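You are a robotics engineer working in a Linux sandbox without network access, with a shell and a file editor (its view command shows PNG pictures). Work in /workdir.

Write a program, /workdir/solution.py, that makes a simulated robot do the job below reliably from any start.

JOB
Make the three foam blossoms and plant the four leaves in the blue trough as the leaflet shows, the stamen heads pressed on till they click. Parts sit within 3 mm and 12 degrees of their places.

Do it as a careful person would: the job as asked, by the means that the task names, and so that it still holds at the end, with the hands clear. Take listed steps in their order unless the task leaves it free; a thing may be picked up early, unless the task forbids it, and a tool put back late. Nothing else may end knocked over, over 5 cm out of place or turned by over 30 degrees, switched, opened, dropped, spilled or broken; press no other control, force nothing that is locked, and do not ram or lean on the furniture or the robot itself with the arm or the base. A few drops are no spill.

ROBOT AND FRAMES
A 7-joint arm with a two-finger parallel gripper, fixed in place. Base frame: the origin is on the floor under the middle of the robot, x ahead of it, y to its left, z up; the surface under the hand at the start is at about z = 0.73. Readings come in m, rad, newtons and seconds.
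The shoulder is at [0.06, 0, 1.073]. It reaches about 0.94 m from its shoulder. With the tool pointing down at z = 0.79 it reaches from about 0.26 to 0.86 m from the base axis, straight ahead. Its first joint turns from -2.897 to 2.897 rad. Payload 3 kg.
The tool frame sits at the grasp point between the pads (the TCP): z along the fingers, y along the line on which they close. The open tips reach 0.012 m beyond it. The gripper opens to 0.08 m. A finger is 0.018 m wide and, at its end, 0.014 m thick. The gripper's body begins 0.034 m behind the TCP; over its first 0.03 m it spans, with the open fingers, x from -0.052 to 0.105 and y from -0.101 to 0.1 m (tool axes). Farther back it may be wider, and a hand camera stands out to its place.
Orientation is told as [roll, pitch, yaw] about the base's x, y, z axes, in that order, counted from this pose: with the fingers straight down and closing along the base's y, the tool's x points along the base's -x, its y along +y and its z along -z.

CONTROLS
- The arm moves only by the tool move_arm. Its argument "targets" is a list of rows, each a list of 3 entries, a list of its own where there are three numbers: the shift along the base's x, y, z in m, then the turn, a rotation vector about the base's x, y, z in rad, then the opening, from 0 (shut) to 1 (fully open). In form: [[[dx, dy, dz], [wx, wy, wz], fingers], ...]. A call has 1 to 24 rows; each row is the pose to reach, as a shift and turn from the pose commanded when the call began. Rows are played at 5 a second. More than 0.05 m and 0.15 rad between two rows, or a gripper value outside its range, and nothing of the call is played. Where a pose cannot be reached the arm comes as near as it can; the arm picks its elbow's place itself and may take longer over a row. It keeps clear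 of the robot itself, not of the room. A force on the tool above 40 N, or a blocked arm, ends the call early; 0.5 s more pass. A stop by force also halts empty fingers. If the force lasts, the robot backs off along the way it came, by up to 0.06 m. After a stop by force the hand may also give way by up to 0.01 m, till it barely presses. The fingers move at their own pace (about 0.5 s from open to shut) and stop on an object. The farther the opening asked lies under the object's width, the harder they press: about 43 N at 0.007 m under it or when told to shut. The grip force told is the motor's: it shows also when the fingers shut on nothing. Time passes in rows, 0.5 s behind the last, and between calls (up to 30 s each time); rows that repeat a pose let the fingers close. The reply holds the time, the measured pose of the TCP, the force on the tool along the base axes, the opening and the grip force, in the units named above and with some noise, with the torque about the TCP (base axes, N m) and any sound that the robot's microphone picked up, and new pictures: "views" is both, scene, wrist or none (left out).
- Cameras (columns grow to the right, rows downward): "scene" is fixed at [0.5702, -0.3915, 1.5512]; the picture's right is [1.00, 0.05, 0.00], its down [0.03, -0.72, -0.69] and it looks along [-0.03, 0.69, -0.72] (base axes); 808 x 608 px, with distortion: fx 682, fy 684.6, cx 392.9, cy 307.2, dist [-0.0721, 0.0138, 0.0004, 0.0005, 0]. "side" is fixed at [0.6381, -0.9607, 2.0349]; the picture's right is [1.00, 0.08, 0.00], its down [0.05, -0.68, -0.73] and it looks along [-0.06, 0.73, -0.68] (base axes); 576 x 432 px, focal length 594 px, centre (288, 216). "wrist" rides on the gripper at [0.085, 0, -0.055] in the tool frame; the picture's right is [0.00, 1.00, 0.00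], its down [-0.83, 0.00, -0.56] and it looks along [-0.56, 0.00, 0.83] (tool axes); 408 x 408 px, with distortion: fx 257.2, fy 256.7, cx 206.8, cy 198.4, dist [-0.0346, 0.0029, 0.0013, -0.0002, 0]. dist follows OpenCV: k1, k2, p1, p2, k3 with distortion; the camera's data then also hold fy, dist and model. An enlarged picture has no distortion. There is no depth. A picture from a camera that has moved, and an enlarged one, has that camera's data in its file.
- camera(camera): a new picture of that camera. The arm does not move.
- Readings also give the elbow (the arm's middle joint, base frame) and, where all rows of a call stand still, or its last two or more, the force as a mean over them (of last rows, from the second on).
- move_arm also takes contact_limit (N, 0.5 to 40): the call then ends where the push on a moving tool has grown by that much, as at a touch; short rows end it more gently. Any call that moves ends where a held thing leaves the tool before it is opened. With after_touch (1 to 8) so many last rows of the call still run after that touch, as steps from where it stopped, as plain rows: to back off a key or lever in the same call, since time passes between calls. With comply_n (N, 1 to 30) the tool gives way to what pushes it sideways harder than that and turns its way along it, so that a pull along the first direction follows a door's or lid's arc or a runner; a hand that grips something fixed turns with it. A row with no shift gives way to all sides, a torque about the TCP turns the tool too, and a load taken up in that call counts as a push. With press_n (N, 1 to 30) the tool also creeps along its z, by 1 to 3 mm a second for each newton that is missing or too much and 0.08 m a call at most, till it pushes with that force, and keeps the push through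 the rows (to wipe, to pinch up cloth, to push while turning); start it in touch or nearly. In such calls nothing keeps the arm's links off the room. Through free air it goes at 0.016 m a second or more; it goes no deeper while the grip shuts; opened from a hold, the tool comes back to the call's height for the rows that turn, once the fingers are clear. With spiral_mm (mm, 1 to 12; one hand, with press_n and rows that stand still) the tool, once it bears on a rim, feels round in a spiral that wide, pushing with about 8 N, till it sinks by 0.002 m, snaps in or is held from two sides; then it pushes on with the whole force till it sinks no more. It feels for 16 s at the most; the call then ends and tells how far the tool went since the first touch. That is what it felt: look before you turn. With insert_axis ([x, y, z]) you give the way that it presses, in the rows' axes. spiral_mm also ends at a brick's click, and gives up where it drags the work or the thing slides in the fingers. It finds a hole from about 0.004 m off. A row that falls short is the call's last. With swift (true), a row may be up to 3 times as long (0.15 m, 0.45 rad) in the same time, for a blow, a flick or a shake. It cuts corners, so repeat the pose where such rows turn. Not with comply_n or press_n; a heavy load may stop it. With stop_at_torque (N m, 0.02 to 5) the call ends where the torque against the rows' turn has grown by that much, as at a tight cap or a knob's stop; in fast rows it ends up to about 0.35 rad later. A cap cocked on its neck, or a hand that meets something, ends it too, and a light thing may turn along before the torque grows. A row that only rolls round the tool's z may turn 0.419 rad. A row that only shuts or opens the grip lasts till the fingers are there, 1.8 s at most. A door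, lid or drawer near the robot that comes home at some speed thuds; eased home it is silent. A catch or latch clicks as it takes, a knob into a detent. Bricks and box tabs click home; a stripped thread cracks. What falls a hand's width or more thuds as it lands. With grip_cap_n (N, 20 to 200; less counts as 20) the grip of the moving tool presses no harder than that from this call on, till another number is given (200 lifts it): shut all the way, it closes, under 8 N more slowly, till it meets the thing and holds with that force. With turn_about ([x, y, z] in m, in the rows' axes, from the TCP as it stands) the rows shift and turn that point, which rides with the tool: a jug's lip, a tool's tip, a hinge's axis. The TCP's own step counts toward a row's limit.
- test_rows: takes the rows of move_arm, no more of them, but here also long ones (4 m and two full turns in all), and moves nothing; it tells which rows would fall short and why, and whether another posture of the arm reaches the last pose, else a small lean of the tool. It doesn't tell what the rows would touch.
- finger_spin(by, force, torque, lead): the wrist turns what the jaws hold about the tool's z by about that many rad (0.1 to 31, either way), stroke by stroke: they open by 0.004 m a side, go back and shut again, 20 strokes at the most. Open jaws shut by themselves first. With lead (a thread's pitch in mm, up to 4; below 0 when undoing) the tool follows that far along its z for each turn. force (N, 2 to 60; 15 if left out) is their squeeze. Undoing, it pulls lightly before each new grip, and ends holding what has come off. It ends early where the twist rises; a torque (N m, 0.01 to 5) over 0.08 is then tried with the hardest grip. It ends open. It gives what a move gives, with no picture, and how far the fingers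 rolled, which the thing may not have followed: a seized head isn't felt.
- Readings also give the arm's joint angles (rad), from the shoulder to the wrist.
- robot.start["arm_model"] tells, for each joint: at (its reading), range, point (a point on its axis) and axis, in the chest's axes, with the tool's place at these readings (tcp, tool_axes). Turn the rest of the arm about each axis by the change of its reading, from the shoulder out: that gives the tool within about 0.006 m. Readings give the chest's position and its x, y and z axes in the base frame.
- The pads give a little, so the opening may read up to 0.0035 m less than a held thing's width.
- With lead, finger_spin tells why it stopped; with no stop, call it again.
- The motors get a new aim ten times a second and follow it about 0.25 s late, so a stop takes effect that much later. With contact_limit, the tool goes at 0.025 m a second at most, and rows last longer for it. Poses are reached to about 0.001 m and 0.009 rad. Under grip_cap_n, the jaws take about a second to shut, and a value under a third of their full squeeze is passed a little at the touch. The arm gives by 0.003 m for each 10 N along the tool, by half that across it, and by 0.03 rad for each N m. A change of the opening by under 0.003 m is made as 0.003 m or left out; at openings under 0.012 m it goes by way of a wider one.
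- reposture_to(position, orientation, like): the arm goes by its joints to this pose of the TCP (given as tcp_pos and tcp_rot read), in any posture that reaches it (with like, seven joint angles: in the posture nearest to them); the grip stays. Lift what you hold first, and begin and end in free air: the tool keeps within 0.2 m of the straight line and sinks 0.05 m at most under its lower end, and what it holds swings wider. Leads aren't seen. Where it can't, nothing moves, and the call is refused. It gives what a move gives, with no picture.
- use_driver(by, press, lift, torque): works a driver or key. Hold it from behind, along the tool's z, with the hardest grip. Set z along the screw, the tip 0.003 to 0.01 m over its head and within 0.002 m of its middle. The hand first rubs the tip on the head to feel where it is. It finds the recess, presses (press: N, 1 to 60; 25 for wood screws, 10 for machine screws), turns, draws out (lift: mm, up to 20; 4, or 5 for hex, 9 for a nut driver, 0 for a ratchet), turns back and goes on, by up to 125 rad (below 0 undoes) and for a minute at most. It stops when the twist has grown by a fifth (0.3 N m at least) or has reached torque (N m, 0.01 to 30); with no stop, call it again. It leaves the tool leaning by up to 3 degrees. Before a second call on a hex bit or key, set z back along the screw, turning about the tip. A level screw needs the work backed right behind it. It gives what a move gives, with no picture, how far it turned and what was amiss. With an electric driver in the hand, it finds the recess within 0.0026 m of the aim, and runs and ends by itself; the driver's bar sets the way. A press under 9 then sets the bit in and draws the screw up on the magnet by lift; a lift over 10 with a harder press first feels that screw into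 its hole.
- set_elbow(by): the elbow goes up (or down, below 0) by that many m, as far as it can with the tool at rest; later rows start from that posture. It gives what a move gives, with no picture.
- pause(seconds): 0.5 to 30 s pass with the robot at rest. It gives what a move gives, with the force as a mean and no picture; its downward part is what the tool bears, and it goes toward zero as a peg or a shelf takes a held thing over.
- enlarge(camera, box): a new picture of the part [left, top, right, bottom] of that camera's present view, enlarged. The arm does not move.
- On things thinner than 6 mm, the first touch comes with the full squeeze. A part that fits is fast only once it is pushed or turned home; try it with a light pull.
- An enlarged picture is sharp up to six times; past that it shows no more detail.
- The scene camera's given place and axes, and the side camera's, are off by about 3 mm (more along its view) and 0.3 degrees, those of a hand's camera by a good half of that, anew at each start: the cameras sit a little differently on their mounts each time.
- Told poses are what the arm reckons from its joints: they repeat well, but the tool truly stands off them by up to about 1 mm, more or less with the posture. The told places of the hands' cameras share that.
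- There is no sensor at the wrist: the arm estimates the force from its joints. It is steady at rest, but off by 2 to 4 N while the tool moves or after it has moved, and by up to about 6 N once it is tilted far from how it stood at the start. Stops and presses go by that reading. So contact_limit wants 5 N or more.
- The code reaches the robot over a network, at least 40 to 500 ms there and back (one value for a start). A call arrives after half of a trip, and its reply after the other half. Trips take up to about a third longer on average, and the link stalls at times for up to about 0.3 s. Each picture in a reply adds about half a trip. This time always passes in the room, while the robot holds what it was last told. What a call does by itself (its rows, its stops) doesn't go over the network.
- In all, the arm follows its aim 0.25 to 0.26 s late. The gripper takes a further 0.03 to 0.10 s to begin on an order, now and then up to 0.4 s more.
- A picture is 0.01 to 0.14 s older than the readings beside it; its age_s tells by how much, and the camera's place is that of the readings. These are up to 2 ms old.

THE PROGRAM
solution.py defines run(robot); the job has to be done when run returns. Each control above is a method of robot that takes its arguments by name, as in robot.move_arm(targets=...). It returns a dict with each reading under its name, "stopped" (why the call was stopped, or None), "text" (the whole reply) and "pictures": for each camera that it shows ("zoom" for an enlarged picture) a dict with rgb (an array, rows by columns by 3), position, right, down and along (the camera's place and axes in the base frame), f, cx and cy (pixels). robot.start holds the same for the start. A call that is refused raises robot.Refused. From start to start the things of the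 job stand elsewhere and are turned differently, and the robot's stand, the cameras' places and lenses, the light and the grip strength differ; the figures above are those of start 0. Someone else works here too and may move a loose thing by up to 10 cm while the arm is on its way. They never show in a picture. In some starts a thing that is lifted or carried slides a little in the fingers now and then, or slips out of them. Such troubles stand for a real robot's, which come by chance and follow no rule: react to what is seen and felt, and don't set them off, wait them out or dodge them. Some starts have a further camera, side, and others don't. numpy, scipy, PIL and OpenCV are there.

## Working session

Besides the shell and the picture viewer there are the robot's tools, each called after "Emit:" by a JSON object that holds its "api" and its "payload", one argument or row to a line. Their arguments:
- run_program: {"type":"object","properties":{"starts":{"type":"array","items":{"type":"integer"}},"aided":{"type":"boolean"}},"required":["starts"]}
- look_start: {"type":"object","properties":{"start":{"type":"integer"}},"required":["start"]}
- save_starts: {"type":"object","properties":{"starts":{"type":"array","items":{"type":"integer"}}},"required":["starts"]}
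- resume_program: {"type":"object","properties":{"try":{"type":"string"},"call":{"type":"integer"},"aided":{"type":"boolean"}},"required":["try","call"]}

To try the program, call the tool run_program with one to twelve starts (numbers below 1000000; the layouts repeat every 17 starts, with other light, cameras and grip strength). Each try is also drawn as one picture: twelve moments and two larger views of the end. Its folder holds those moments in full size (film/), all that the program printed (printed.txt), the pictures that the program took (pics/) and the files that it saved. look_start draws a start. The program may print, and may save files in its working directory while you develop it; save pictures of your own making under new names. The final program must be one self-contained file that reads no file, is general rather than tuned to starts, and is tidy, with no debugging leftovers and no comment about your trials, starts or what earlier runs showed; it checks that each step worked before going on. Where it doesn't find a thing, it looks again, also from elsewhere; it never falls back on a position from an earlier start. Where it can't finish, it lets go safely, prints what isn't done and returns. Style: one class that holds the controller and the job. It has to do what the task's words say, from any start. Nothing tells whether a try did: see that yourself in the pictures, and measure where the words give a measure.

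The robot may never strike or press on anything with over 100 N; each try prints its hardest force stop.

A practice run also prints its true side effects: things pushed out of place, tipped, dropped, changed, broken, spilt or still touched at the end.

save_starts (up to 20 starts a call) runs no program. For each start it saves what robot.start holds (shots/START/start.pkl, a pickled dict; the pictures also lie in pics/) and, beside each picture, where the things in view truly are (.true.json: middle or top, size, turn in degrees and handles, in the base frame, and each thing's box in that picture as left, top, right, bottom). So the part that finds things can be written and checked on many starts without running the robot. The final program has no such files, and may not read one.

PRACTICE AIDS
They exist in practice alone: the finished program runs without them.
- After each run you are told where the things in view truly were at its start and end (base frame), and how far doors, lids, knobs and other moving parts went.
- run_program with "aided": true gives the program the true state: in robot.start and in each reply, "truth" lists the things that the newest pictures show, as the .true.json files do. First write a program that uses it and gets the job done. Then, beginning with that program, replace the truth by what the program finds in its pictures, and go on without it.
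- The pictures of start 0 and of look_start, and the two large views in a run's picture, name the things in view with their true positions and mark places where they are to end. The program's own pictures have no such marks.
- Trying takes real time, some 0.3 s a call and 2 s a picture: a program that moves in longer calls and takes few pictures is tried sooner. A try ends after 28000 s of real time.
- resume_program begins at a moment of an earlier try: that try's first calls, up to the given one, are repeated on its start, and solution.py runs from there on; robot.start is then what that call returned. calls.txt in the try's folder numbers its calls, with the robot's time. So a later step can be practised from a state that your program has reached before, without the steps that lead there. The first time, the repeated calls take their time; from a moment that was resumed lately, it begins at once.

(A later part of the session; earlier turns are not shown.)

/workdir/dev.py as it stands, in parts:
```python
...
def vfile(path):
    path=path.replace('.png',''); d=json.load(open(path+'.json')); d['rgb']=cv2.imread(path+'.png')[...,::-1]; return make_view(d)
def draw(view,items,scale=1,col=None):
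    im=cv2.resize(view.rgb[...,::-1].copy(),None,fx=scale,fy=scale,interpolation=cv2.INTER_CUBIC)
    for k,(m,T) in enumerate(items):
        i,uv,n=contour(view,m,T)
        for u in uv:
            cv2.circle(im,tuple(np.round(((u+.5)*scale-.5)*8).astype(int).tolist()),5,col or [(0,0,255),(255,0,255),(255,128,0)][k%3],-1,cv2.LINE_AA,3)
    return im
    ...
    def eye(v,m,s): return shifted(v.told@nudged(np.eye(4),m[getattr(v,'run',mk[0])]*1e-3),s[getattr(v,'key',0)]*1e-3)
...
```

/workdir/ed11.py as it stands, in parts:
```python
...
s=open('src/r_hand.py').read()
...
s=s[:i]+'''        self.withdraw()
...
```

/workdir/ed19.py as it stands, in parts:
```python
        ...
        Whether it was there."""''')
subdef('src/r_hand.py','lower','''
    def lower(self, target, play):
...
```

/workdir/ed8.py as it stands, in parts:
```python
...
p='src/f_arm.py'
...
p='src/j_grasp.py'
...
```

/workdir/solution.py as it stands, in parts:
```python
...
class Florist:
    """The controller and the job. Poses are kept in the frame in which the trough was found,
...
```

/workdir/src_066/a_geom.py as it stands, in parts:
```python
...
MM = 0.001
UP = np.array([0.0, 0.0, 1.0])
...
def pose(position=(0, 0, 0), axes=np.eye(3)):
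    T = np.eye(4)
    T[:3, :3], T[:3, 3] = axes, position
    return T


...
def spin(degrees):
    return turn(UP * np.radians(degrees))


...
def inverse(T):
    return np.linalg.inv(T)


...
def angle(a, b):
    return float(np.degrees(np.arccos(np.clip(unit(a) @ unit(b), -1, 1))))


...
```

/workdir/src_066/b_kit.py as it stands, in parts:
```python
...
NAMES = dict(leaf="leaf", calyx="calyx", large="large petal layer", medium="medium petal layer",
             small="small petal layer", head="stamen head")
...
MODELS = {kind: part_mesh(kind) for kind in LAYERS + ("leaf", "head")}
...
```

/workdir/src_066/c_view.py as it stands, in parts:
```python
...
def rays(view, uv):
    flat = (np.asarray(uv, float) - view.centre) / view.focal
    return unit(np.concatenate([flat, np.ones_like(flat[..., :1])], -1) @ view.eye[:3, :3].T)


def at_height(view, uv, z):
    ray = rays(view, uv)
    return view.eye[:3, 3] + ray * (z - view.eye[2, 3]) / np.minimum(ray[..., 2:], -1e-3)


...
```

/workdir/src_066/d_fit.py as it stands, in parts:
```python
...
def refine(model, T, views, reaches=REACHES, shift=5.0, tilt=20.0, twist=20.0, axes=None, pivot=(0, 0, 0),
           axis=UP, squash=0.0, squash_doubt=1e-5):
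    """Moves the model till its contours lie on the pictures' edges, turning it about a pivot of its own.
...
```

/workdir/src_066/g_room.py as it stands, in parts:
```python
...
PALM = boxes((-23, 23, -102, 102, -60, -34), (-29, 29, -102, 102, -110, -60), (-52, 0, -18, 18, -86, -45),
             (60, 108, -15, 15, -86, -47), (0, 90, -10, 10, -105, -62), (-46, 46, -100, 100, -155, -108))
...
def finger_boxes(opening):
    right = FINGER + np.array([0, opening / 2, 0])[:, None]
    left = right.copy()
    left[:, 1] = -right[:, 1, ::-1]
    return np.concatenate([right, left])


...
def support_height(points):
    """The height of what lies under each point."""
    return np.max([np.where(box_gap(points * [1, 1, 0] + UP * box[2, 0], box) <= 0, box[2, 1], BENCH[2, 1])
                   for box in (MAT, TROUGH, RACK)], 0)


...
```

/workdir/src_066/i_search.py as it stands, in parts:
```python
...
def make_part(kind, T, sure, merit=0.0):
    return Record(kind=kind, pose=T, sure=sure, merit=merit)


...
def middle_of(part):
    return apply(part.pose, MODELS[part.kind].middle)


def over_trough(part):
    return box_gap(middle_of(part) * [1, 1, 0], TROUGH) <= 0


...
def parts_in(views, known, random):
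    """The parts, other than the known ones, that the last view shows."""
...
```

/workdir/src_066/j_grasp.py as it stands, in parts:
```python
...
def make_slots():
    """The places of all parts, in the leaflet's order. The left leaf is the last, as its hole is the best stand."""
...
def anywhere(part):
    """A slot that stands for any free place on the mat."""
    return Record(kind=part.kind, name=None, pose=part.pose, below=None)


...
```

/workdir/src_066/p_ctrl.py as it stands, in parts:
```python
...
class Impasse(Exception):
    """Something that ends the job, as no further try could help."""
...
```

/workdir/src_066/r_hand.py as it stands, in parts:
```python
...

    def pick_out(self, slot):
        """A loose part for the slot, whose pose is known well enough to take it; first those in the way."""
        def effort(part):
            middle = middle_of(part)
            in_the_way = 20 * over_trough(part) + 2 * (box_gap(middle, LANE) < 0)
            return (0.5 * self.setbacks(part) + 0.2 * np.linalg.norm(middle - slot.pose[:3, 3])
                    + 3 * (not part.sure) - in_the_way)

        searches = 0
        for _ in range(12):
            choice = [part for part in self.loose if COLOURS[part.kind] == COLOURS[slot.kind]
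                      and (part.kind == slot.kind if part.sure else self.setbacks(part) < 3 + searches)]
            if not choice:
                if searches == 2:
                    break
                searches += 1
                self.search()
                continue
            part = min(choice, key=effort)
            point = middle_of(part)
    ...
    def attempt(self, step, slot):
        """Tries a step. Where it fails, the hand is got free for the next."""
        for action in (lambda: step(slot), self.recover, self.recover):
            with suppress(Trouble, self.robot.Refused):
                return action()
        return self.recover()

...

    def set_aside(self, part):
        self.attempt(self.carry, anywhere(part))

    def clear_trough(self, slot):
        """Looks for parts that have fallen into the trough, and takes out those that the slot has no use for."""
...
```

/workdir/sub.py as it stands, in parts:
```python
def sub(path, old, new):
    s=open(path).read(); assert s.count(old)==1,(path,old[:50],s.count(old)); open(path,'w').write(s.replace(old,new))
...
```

```bash
cd /workdir && sed -n '/^def make_sight/,/^def parts_in/p' src/i_search.py; cat runs/067_start144/pics/1123_zoom.json | tr -d ' \n' | cut -c1-400; echo; grep -n "self.world\b.*=" src/*.py | head -4; grep -n "def __init__" -A16 src/p_ctrl.py | cut -c1-150
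```

```text
def make_sight(view, known):
    """A view sorted into what is left to explain, its colours, and the room within which a part may lie.
    Where a known part is, only another colour tells of something in front of it."""
    view, grain = behind(view, known), grain_at(view, at_height(view, view.centre, MAT[2, 1]))
    mask, blind = foreground(view)
    shown = np.array([""] + [COLOURS.get(part.kind, "green") for part in known])[view.owner]
    strange = [patch & ~grown(shown == colour, 2 * MM / grain)
               for colour, patch in colour_patches(view, mask, grain).items()]
    blind |= grown(view.owner > 0, 1.5 * MM / grain) & ~np.any(strange, 0)
    mask = opened(mask & ~blind, 0.7 * MM / grain)
    room = blind | mask | ~grown(~grown(mask, 3 * MM / grain), 3 * MM / grain)
    cut = np.pad(hand_mask(view)[1:-1, 1:-1], 1, constant_values=True)
    return Record(view=view, grain=grain, left=mask, room=room, cut=cut, patches=colour_patches(view, mask, grain))


def parts_in(views, known, random):
{"position":[0.6207,0.3515,0.9855],"right":[-0.9202,-0.1282,0.3696],"down":[-0.0339,0.9673,0.2513],"along":[-0.3899,0.2187,-0.8945],"f":540.3,"cx":205.6,"cy":209.5,"age_s":0.028}

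src/p_ctrl.py:38:        self.world, self.arm = world, make_arm(self.robot.start, world)
23:    def __init__(self, robot):
24-        self.robot = robot
25-        self.trough, self.clicks, self.bumps = np.eye(4), 0, 0
26-        self.mount, self.bias, self.zeros, self.cast = np.eye(4), np.zeros(6), np.zeros(7), 0
27-        self.set_world(np.eye(4), robot.start)
28-        self.lens = robot.start["pictures"]["wrist"]
29-        self.camera = inverse(self.tool) @ make_view(self.lens).told
30-        self.opening = FULL_OPENING
31-        self.loose, self.planted, self.held, self.awkward, self.doubtful = [], {}, None, [], set()
32-        self.leaflet = LEAFLET + np.array([(-60, 40), (0, 0), (0, 0)]) * MM
33-        self.random = np.random.default_rng(0)
34-
35-    # ------------------------------------------------------------ moving
36-
37-    def set_world(self, world, reply):
38-        self.world, self.arm = world, make_arm(self.robot.start, world)
39-        self.note(reply)
```

```bash
cd /workdir && sed -n '/^def blob_heights/,/^def make_sight/p' src/i_search.py | head -70; grep -n "^def explain" -A40 src/i_search.py | head -50; cat > chk47.py <<'E'
from dev import *
R='runs/067_start144/pics/%d_zoom'
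yaw=-45.5; W=pose([0,0,.7815])@spin(yaw); W[:2,3]=np.array([.5575,.3875])-(W[:3,:3]@[0,.022,0])[:2]
def V(n,W):
    v=vfile(R%n); v.eye=inverse(W)@v.told; v.tool=v.eye@inverse(CAM); v.opening=.05
    v.screens=[(v.tool,np.concatenate([finger_boxes(.05),PALM[:1]])),(np.eye(4),TROUGH[None]),(np.eye(4),RACK[None])]; return v
CAM=pose([.085,0,-.055],Rotation.from_matrix(np.array([[0,1,0],[-.83,0,-.56],[-.56,0,.83]]).T).as_matrix())
W[2,3]=.776
f=refine(MODELS['trough'],np.eye(4),[V(n,W) for n in (1145,1131,1044)],(8,5,3,2,1,.7)); print('trough',f.fit,f.pose[:3,3]); W=W@f.pose
S={s.name:s for s in make_slots()}
def known(large2): return [make_part('stems',np.eye(4),True)]+[make_part(s.kind,s.pose,True) for n,s in S.items() if s.kind in('leaf','calyx') or s.kind=='large' and (large2 or n[-1]!='2') or n=='medium petal layer of blossom 1']
import sys
cases=[((977,),1),((997,),1),((985,990),1),((1036,1043),1),((1044,),1),((1123,1128),0),((1123,1128),1),((1173,1176),0),((1170,1181),1),((1145,),0)]
for ns,l in cases[int(sys.argv[1])::2]:
    t=time.time(); P=parts_in([V(n,W) for n in ns],known(l),np.random.default_rng(0))
    print(ns,l,'%.1fs'%(time.time()-t),[(p.kind+'?'*(not p.sure),np.round(middle_of(p)/MM).astype(int).tolist(),round(angle(p.pose[:3,2],UP)),round(float(p.merit),2)) for p in P if abs(middle_of(p)[0])<.07 and middle_of(p)[1]>-.06],flush=True)
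E
export OMP_NUM_THREADS=1 OPENBLAS_NUM_THREADS=1; (timeout 90 python3 chk47.py 0 > /tmp/a.txt 2>&1 & timeout 90 python3 chk47.py 1 > /tmp/b.txt 2>&1; wait); cat /tmp/a.txt /tmp/b.txt
```

```text
def blob_heights(colour, blob, sights):
    """Where a blob of the last sight may lie: on what is under it, or where the others show the same colour."""
    view, uv = sights[-1].view, np.argwhere(blob)[::5, ::-1]
    on_soil = support_height(at_height(view, uv.mean(0), 0.008)) == 0
    heights = np.r_[0.008 + (0 if on_soil else MAT[2, 1]), np.arange(-0.04, 0.09, 0.004)]
    shares = np.zeros(len(heights))
    for sight in sights[:-1]:
        alike = grown(sight.left & sight.patches[colour], 2 * MM / sight.grain)
        alike = np.pad(alike[1:-1, 1:-1], 1).astype(np.float32)
        shares += [sample(alike, pixels(sight.view, at_height(view, uv, z))).mean() for z in heights]
    best = shares.argmax()
    raised = shares[best] > shares[0] + 0.15 and abs(heights[best] - heights[0]) > 0.01
    return heights[[0, best]] if raised else heights[:1]


def explain(colour, blob, height, sights, random):
    """The part of that colour which best explains a blob of the last sight, and what the others show there."""
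    view, uv = sights[-1].view, np.argwhere(blob)[:, ::-1]
    spots = at_height(view, uv, height)
    point, kinds = spots.mean(0), [kind for kind in COLOURS if COLOURS[kind] == colour]
    if np.any(grown(blob, 2) & sights[-1].cut) and np.abs(uv - view.centre).max(1).min() > view.size[0] / 6:
        return make_part(kinds[-1], pose(point - MODELS[kinds[-1]].middle), False)
    shadows = [shadow(sights[-1], blob)]
    for sight in sights[:-1]:
        there = np.zeros_like(blob)
        there[tuple(np.clip(pixels(sight.view, spots), 0, sight.view.size - 1).astype(int).T[::-1])] = True
        same = [other for other in coloured_blobs(sight, colour) if np.any(other & grown(there, 4 * MM / sight.grain))]
        if same:
            shadows.append(shadow(sight, np.any(same, 0)))
    parts = []
    for kind in kinds:
        poses = all_orientations(kind)
        poses = np.resize(poses, (max(600, len(poses)), 4, 4))
        aside = (random.choice(spots, len(poses)) - point) * random.random((len(poses), 1)) ** 2
        poses[:, :3, 3] = point + aside - poses[:, :3, :3] @ MODELS[kind].hull.mean(0)
        for T in likely_poses(kind, poses, shadows):
            fit = refine(MODELS[kind], T, [each.view for each in shadows], shift=1.5 * len(shadows), tilt=8, twist=8)
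            parts.append(judged(kind, fit, shadows))
    return max(parts, key=lambda part: part.merit)


def make_sight(view, known):
167:def explain(colour, blob, height, sights, random):
168-    """The part of that colour which best explains a blob of the last sight, and what the others show there."""
169-    view, uv = sights[-1].view, np.argwhere(blob)[:, ::-1]
170-    spots = at_height(view, uv, height)
171-    point, kinds = spots.mean(0), [kind for kind in COLOURS if COLOURS[kind] == colour]
172-    if np.any(grown(blob, 2) & sights[-1].cut) and np.abs(uv - view.centre).max(1).min() > view.size[0] / 6:
173-        return make_part(kinds[-1], pose(point - MODELS[kinds[-1]].middle), False)
174-    shadows = [shadow(sights[-1], blob)]
175-    for sight in sights[:-1]:
176-        there = np.zeros_like(blob)
177-        there[tuple(np.clip(pixels(sight.view, spots), 0, sight.view.size - 1).astype(int).T[::-1])] = True
178-        same = [other for other in coloured_blobs(sight, colour) if np.any(other & grown(there, 4 * MM / sight.grain))]
179-        if same:
180-            shadows.append(shadow(sight, np.any(same, 0)))
181-    parts = []
182-    for kind in kinds:
183-        poses = all_orientations(kind)
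184-        poses = np.resize(poses, (max(600, len(poses)), 4, 4))
185-        aside = (random.choice(spots, len(poses)) - point) * random.random((len(poses), 1)) ** 2
186-        poses[:, :3, 3] = point + aside - poses[:, :3, :3] @ MODELS[kind].hull.mean(0)
187-        for T in likely_poses(kind, poses, shadows):
188-            fit = refine(MODELS[kind], T, [each.view for each in shadows], shift=1.5 * len(shadows), tilt=8, twist=8)
189-            parts.append(judged(kind, fit, shadows))
190-    return max(parts, key=lambda part: part.merit)
191-
192-
193-def make_sight(view, known):
194-    """A view sorted into what is left to explain, its colours, and the room within which a part may lie.
195-    Where a known part is, only another colour tells of something in front of it."""
196-    view, grain = behind(view, known), grain_at(view, at_height(view, view.centre, MAT[2, 1]))
197-    mask, blind = foreground(view)
198-    shown = np.array([""] + [COLOURS.get(part.kind, "green") for part in known])[view.owner]
199-    strange = [patch & ~grown(shown == colour, 2 * MM / grain)
200-               for colour, patch in colour_patches(view, mask, grain).items()]
201-    blind |= grown(view.owner > 0, 1.5 * MM / grain) & ~np.any(strange, 0)
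202-    mask = opened(mask & ~blind, 0.7 * MM / grain)
203-    room = blind | mask | ~grown(~grown(mask, 3 * MM / grain), 3 * MM / grain)
204-    cut = np.pad(hand_mask(view)[1:-1, 1:-1], 1, constant_values=True)
205-    return Record(view=view, grain=grain, left=mask, room=room, cut=cut, patches=colour_patches(view, mask, grain))
206-
207-
trough 0.4906865780435701 [ 0.0016 -0.0005  0.0017]
(977,) 1 3.5s [('medium', [-9, 11, 21], 139, 1473.6), ('large?', [-35, 156, -32], 0, 0.0), ('medium?', [20, 12, 20], 60, 244.76)]
(985, 990) 1 5.3s [('medium', [-16, 54, -2], 128, 625.76), ('medium?', [45, 95, -31], 18, 481.67), ('medium?', [-8, 33, 24], 106, 449.7)]
(1044,) 1 5.2s [('large?', [-40, 166, -32], 0, 0.0), ('medium?', [-18, 4, 9], 15, 450.46), ('large?', [-16, 213, -32], 0, 0.0), ('calyx?', [12, 172, -22], 57, 8.26), ('calyx?', [-26, 178, -24], 143, 53.31)]
(1123, 1128) 1 5.8s [('medium?', [-5, 8, 71], 11, 2630.75)]
(1170, 1181) 1 6.3s [('medium', [-5, 10, 75], 17, 4245.34), ('head?', [-11, 30, 71], 26, 73.96)]
trough 0.4906865780435701 [ 0.0016 -0.0005  0.0017]
(997,) 1 1.1s [('large?', [15, 180, -32], 0, 0.0), ('medium?', [1, 15, 13], 33, 441.51)]
(1036, 1043) 1 4.0s [('medium?', [-2, 19, 72], 47, 1524.06)]
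(1123, 1128) 0 9.9s [('medium', [-4, 8, 73], 15, 3737.98), ('large?', [1, 22, 65], 15, 1796.03), ('head?', [-6, 24, 54], 40, 69.52)]
(1173, 1176) 0 3.2s [('large?', [-38, 165, -32], 0, 0.0), ('medium?', [-23, 13, 12], 30, 1269.89), ('large?', [-14, 55, -11], 46, 811.67)]
(1145,) 0 7.6s [('large?', [23, 173, -32], 0, 0.0), ('medium?', [-14, 3, 7], 8, 1245.46), ('large', [4, 25, 25], 137, 1229.49), ('large?', [-17, 26, 29], 92, 66.82), ('large?', [21, 12, 27], 84, -16.95)]
```

```bash
cd /workdir && grep -n "Impasse" src/*.py | cut -c1-140; python3 - <<'E'
from sub import sub
sub('src/i_search.py','''def blob_heights(colour, blob, sights):
    """Where a blob of the last sight may lie: on what is under it, or where the others show the same colour."""
    view, uv = sights[-1].view, np.argwhere(blob)[::5, ::-1]
    on_soil = support_height(at_height(view, uv.mean(0), 0.008)) == 0
    heights = np.r_[0.008 + (0 if on_soil else MAT[2, 1]), np.arange(-0.04, 0.09, 0.004)]
''','''def height_under(view, uv):
    """The height of what a thing at these pixels lies on: a blossom that it hides, or else the soil or the mat."""
    hidden = view.eye[2, 3] + rays(view, uv)[:, 2] * view.depth[uv[:, 1], uv[:, 0]]
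    if np.mean(hidden > 0.03) > 0.4:
        return np.median(hidden[hidden > 0.03])
    return 0 if support_height(at_height(view, uv.mean(0), 0.008)) == 0 else MAT[2, 1]


def blob_heights(colour, blob, sights):
    """Where a blob of the last sight may lie: on what is under it, or where the others show the same colour."""
    view, uv = sights[-1].view, np.argwhere(blob)[::5, ::-1]
    heights = np.r_[height_under(view, uv) + 0.008, np.arange(-0.04, 0.09, 0.004)]
''')
sub('src/r_hand.py','''        searches = 0
        for _ in range(12):
            choice =''','''        searches = 0
        for _ in range(12):
            self.uncover(slot)
            choice =''')
sub('src/r_hand.py','''    def pick_out(self, slot):''','''    def uncover(self, slot):
        """Takes away a part of another kind that has fallen on the slot."""
        place = (self.trough @ slot.pose)[:3, 3]
        strays = [part for part in self.loose if part.sure and part.kind != slot.kind and over_trough(part)
                  and np.linalg.norm((middle_of(part) - place)[:2]) < 0.03]
        if slot.below and strays:
            self.set_aside(strays[0])

    def pick_out(self, slot):''')
sub('src/r_hand.py','''    def set_aside(self, part):
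        self.attempt(self.carry, anywhere(part))
''','''    def set_aside(self, part):
        with suppress(Missing):
            self.attempt(self.carry, anywhere(part))
''') if 0 else None
E
awk 'length>120' src/*.py; export OMP_NUM_THREADS=1 OPENBLAS_NUM_THREADS=1; (timeout 90 python3 chk47.py 0 > /tmp/a.txt 2>&1 & timeout 90 python3 chk47.py 1 > /tmp/b.txt 2>&1; wait); cat /tmp/a.txt /tmp/b.txt; grep -n "raise Impasse" -B6 src/p_ctrl.py | cut -c1-140
```

```text
src/p_ctrl.py:15:class Impasse(Exception):
src/p_ctrl.py:150:                    raise Impasse("the arm keeps meeting things that it does not know of")
src/p_ctrl.py:253:        raise Impasse("the trough was lost from sight")
src/r_hand.py:328:        raise Impasse(f"no {NAMES[slot.kind]} was found")
src/r_hand.py:495:            with suppress(Trouble, Impasse, self.robot.Refused):
src/r_hand.py:507:        except (Trouble, Impasse, self.robot.Refused) as trouble:
trough 0.4906865780435701 [ 0.0016 -0.0005  0.0017]
(977,) 1 3.0s [('medium?', [-3, 11, 71], 61, 1634.02), ('large?', [-35, 156, -32], 0, 0.0)]
(985, 990) 1 2.7s [('medium', [-1, 20, 70], 173, 3612.21), ('head?', [-53, 95, -32], 0, 0.0), ('head?', [23, 24, 76], 0, 0.0)]
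(1044,) 1 5.5s [('large?', [-40, 166, -32], 0, 0.0), ('medium?', [0, 22, 71], 115, 1498.39), ('large?', [-16, 213, -32], 0, 0.0), ('calyx?', [12, 172, -22], 57, 8.26), ('calyx?', [-26, 178, -24], 143, 53.31)]
(1123, 1128) 1 4.2s [('medium?', [-5, 8, 71], 11, 2648.8)]
(1170, 1181) 1 3.7s [('medium', [-5, 10, 75], 17, 4240.56), ('head?', [-11, 30, 68], 24, 82.46)]
trough 0.4906865780435701 [ 0.0016 -0.0005  0.0017]
(997,) 1 1.4s [('large?', [15, 180, -32], 0, 0.0), ('medium?', [-3, 15, 72], 64, 1651.02)]
(1036, 1043) 1 2.8s [('medium?', [0, 17, 69], 52, 1563.46)]
(1123, 1128) 0 10.9s [('medium', [-4, 8, 73], 15, 3737.98), ('large?', [1, 22, 65], 15, 1796.03), ('head?', [-10, 27, 67], 127, 76.0)]
(1173, 1176) 0 3.3s [('large?', [-38, 165, -32], 0, 0.0), ('medium?', [-23, 13, 12], 30, 1269.89), ('large?', [-14, 55, -11], 46, 811.67)]
(1145,) 0 7.6s [('large?', [23, 173, -32], 0, 0.0), ('medium?', [-14, 3, 7], 8, 1245.46), ('large', [4, 25, 25], 137, 1229.49), ('large?', [-17, 26, 29], 92, 66.82), ('large?', [21, 12, 27], 84, -16.95)]
144-            except self.robot.Refused:
145-                tools = forward(self.arm, np.linspace(self.posture, step, 5)[1:])[0]
146-                free = all(self.move(tool, leeway=0.06) for tool in tools)
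147-            if not free:
148-                self.bumps += 1
149-                if self.bumps > 5:
150:                    raise Impasse("the arm keeps meeting things that it does not know of")
--
247-            if best.fit >= 0.6:
248-                shift = levelled(best.pose, 0) @ inverse(self.trough)
249-                for part in self.planted.values():
250-                    part.pose = shift @ part.pose
251-                self.trough = shift @ self.trough
252-                return
253:        raise Impasse("the trough was lost from sight")
```

```bash
cd /workdir && python3 - <<'E'
from sub import sub
sub('src/r_hand.py','''        raise Impasse(f"no {NAMES[slot.kind]} was found")''','''        raise (Impasse if slot.name else Trouble)(f"no {NAMES[slot.kind]} was found")''')
E
sed -n '/^def shadow/,/^def tilt_and/p;/^def judged/,/^def height_under/p' src/i_search.py | head -70
cat > chk48.py <<'E'
src=open('chk47.py').read().split('import sys')[0]; exec(src)
_j=judged
def judged(kind,fit,shadows):
    r=_j(kind,fit,shadows); r.fit=fit.fit; return r
for ns,l in [((1036,1043),1),((1043,1036),1),((1123,1128),1),((1113,1119),1)][int(sys.argv[1])::2]:
    VS=[V(n,W) for n in ns]
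    P=[p for p in parts_in(VS,known(l),np.random.default_rng(0)) if p.kind=='medium']
    print(ns,[(p.kind+'?'*(not p.sure),np.round(middle_of(p)/MM).astype(int).tolist(),round(angle(p.pose[:3,2],UP)),round(getattr(p,'fit',0),2)) for p in P if abs(middle_of(p)[0])<.07],flush=True)
    for n,v in zip(ns,VS): cv2.imwrite('/tmp/v%d_%d.png'%(ns[0],n),draw(v,[(MODELS[p.kind],p.pose) for p in P[:1]]+[(MODELS['large'],S['large petal layer of blossom 2'].pose)]))
E
export OMP_NUM_THREADS=1 OPENBLAS_NUM_THREADS=1; rm -f /tmp/v1*.png; (timeout 90 python3 chk48.py 0 > /tmp/a.txt 2>&1 & timeout 90 python3 chk48.py 1 > /tmp/b.txt 2>&1; wait); cat /tmp/a.txt /tmp/b.txt; python3 mont.py /tmp/m.png 4 0.85 /tmp/v1*.png
```

```text
def shadow(sight, blob):
    """The sight with a blob, points on its outline, and the way into the room from each pixel."""
    way_in = distance_transform_edt(~sight.room, return_distances=False, return_indices=True) - np.indices(blob.shape)
    way_in[:, [0, -1]], way_in[:, :, [0, -1]] = 0, 0
    outline = np.argwhere(blob & grown(~blob, 1))[:, ::-1].astype(np.float32)
    return Record(**vars(sight), blob=blob, outline=spread_out(outline, 50),
                  way_in=np.dstack(way_in[::-1]).astype(np.float32))


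def head_sense(T, view):
    """Above nil if the head's top is the redder end, as its anthers are."""
    red = tints(view)[..., 0]
    foot, top = [sample(red, pixels(view, apply(T, [(x * MM, y * MM, z * MM) for x in (-3, 0, 3) for y in (-3, 0, 3)])))
                 for z in (4, 21)]
    return float(np.clip(np.median(top) - np.median(foot), -0.15, 0.15))


def judged(kind, fit, shadows):
def judged(kind, fit, shadows):
    """The fit as a part, with how much of the blobs it explains (mm squared) and whether it can be trusted."""
    """The fit as a part, with how much of the blobs it explains (mm squared) and whether it can be trusted."""
    covered = spilt = sense = 0.0
    covered = spilt = sense = 0.0
    for each in shadows:
    for each in shadows:
        area = silhouette(each.view, MODELS[kind], fit.pose) * (each.grain / MM) ** 2 / len(shadows)
        area = silhouette(each.view, MODELS[kind], fit.pose) * (each.grain / MM) ** 2 / len(shadows)
        covered, spilt = covered + area[each.blob].sum(), spilt + area[~each.room].sum()
        covered, spilt = covered + area[each.blob].sum(), spilt + area[~each.room].sum()
        sense += 1.5 * head_sense(fit.pose, each.view) / len(shadows) if kind == "head" else 0
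        sense += 1.5 * head_sense(fit.pose, each.view) / len(shadows) if kind == "head" else 0
    sense += 0.05 * fit.pose[2, 2] * (kind in LAYERS)
    sense += 0.05 * fit.pose[2, 2] * (kind in LAYERS)
    return make_part(kind, fit.pose, spilt < 0.25 * covered and fit.fit > 0.62,
    return make_part(kind, fit.pose, spilt < 0.25 * covered and fit.fit > 0.62,
                     (covered - 1.5 * spilt) * (0.2 + fit.fit + sense))
                     (covered - 1.5 * spilt) * (0.2 + fit.fit + sense))




def blobs_of(mask, grain):
def blobs_of(mask, grain):
    """The mask's separate patches, without specks, the largest first."""
    """The mask's separate patches, without specks, the largest first."""
    mask = opened(mask, 0.8 * MM / grain)
    mask = opened(mask, 0.8 * MM / grain)
    _, labels, stats, _ = cv2.connectedComponentsWithStats(grown(mask, 3 * MM / grain).astype(np.uint8))
    _, labels, stats, _ = cv2.connectedComponentsWithStats(grown(mask, 3 * MM / grain).astype(np.uint8))
    blobs = [(labels == k) & mask for k in np.argsort(-stats[1:, 4]) + 1]
    blobs = [(labels == k) & mask for k in np.argsort(-stats[1:, 4]) + 1]
    return [blob for blob in blobs if blob.sum() * (grain / MM) ** 2 > 90]
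    return [blob for blob in blobs if blob.sum() * (grain / MM) ** 2 > 90]




def coloured_blobs(sight, colour):
def coloured_blobs(sight, colour):
    """The blobs not yet explained that hold this colour, less what has another."""
    """The blobs not yet explained that hold this colour, less what has another."""
    foreign = np.any([patch for other, patch in sight.patches.items() if other != colour], 0) & ~sight.patches[colour]
    foreign = np.any([patch for other, patch in sight.patches.items() if other != colour], 0) & ~sight.patches[colour]
    blobs = blobs_of(sight.left & ~grown(foreign, 1.5 * MM / sight.grain), sight.grain)
    blobs = blobs_of(sight.left & ~grown(foreign, 1.5 * MM / sight.grain), sight.grain)
    return [blob for blob in blobs if np.sum(blob & sight.patches[colour]) * (sight.grain / MM) ** 2 > 35]
    return [blob for blob in blobs if np.sum(blob & sight.patches[colour]) * (sight.grain / MM) ** 2 > 35]



trough 0.4906865780435701 [ 0.0016 -0.0005  0.0017]
(1036, 1043) [('medium?', [0, 17, 69], 52, 0)]
(1123, 1128) [('medium?', [-5, 8, 71], 11, 0)]
trough 0.4906865780435701 [ 0.0016 -0.0005  0.0017]
(1043, 1036) [('medium?', [0, 17, 68], 51, 0)]
(1113, 1119) [('medium', [-5, 8, 73], 15, 0)]
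```

View /tmp/m.png

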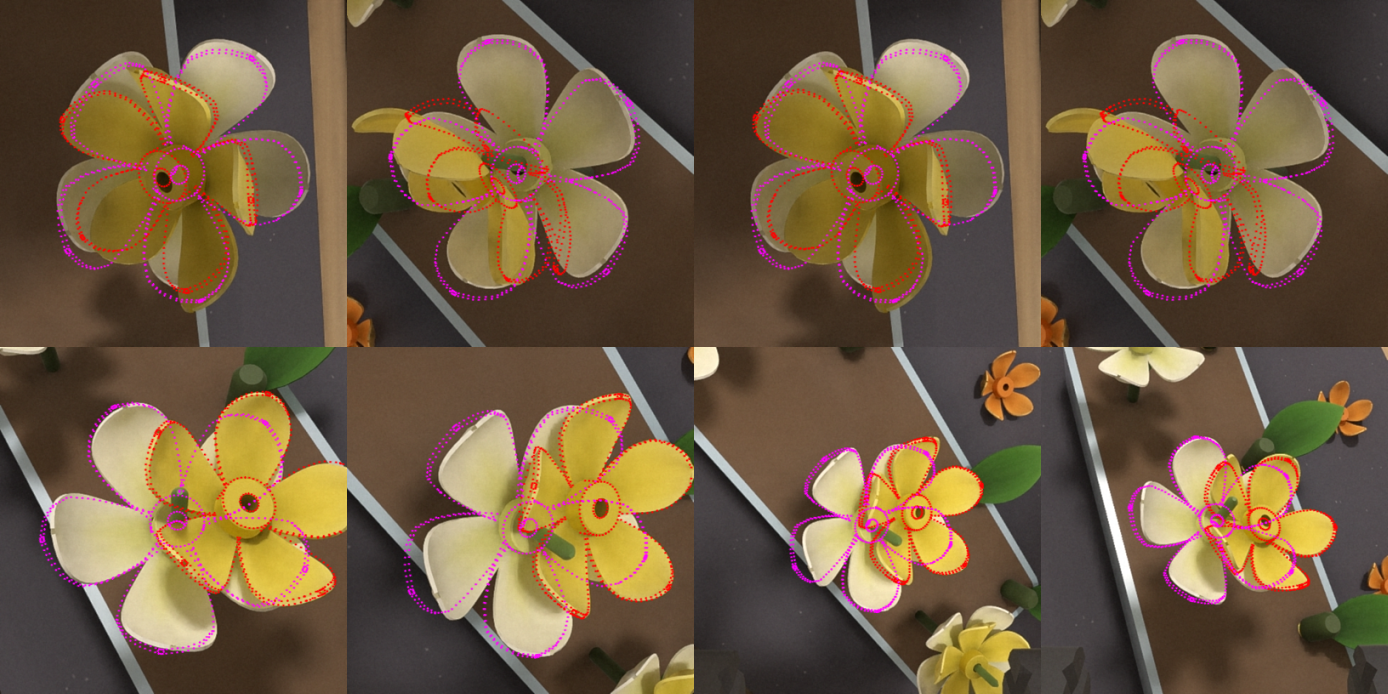

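```bash
cd /workdir && cat src/[a-z]_*.py > solution.py && python3 -m py_compile solution.py && diff solution_067.py solution.py; awk 'length>120' solution.py; export OMP_NUM_THREADS=1; python3 - <<'E'
exec(open('solution.py').read())
f=Florist.__new__(Florist); f.trough=np.eye(4); done=[]; f.set_aside=done.append
S={s.name:s for s in make_slots()}
stray=make_part('medium',pose([-.004,.008,.068]),True); far=make_part('small',pose([.1,-.1,-.04]),True)
f.loose=[far,stray]
for n,s in S.items():
    done.clear(); f.uncover(s)
    if done: print(n,done[0].kind)
done.clear(); f.uncover(anywhere(stray)); print(done)
E
cp -r src src_068
```

```text
914a915,922
> def height_under(view, uv):
>     """The height of what a thing at these pixels lies on: a blossom that it hides, or else the soil or the mat."""
>     hidden = view.eye[2, 3] + rays(view, uv)[:, 2] * view.depth[uv[:, 1], uv[:, 0]]
>     if np.mean(hidden > 0.03) > 0.4:
>         return np.median(hidden[hidden > 0.03])
>     return 0 if support_height(at_height(view, uv.mean(0), 0.008)) == 0 else MAT[2, 1]
> 
> 
918,919c926
<     on_soil = support_height(at_height(view, uv.mean(0), 0.008)) == 0
<     heights = np.r_[0.008 + (0 if on_soil else MAT[2, 1]), np.arange(-0.04, 0.09, 0.004)]
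---
>     heights = np.r_[height_under(view, uv) + 0.008, np.arange(-0.04, 0.09, 0.004)]
2128a2136,2143
>     def uncover(self, slot):
>         """Takes away a part of another kind that has fallen on the slot."""
>         place = (self.trough @ slot.pose)[:3, 3]
>         strays = [part for part in self.loose if part.sure and part.kind != slot.kind and over_trough(part)
>                   and np.linalg.norm((middle_of(part) - place)[:2]) < 0.03]
>         if slot.below and strays:
>             self.set_aside(strays[0])
> 
2138a2154
>             self.uncover(slot)
2160c2176
<         raise Impasse(f"no {NAMES[slot.kind]} was found")
---
>         raise (Impasse if slot.name else Trouble)(f"no {NAMES[slot.kind]} was found")
large petal layer of blossom 2 medium
small petal layer of blossom 2 medium
stamen head of blossom 2 medium
[]
```

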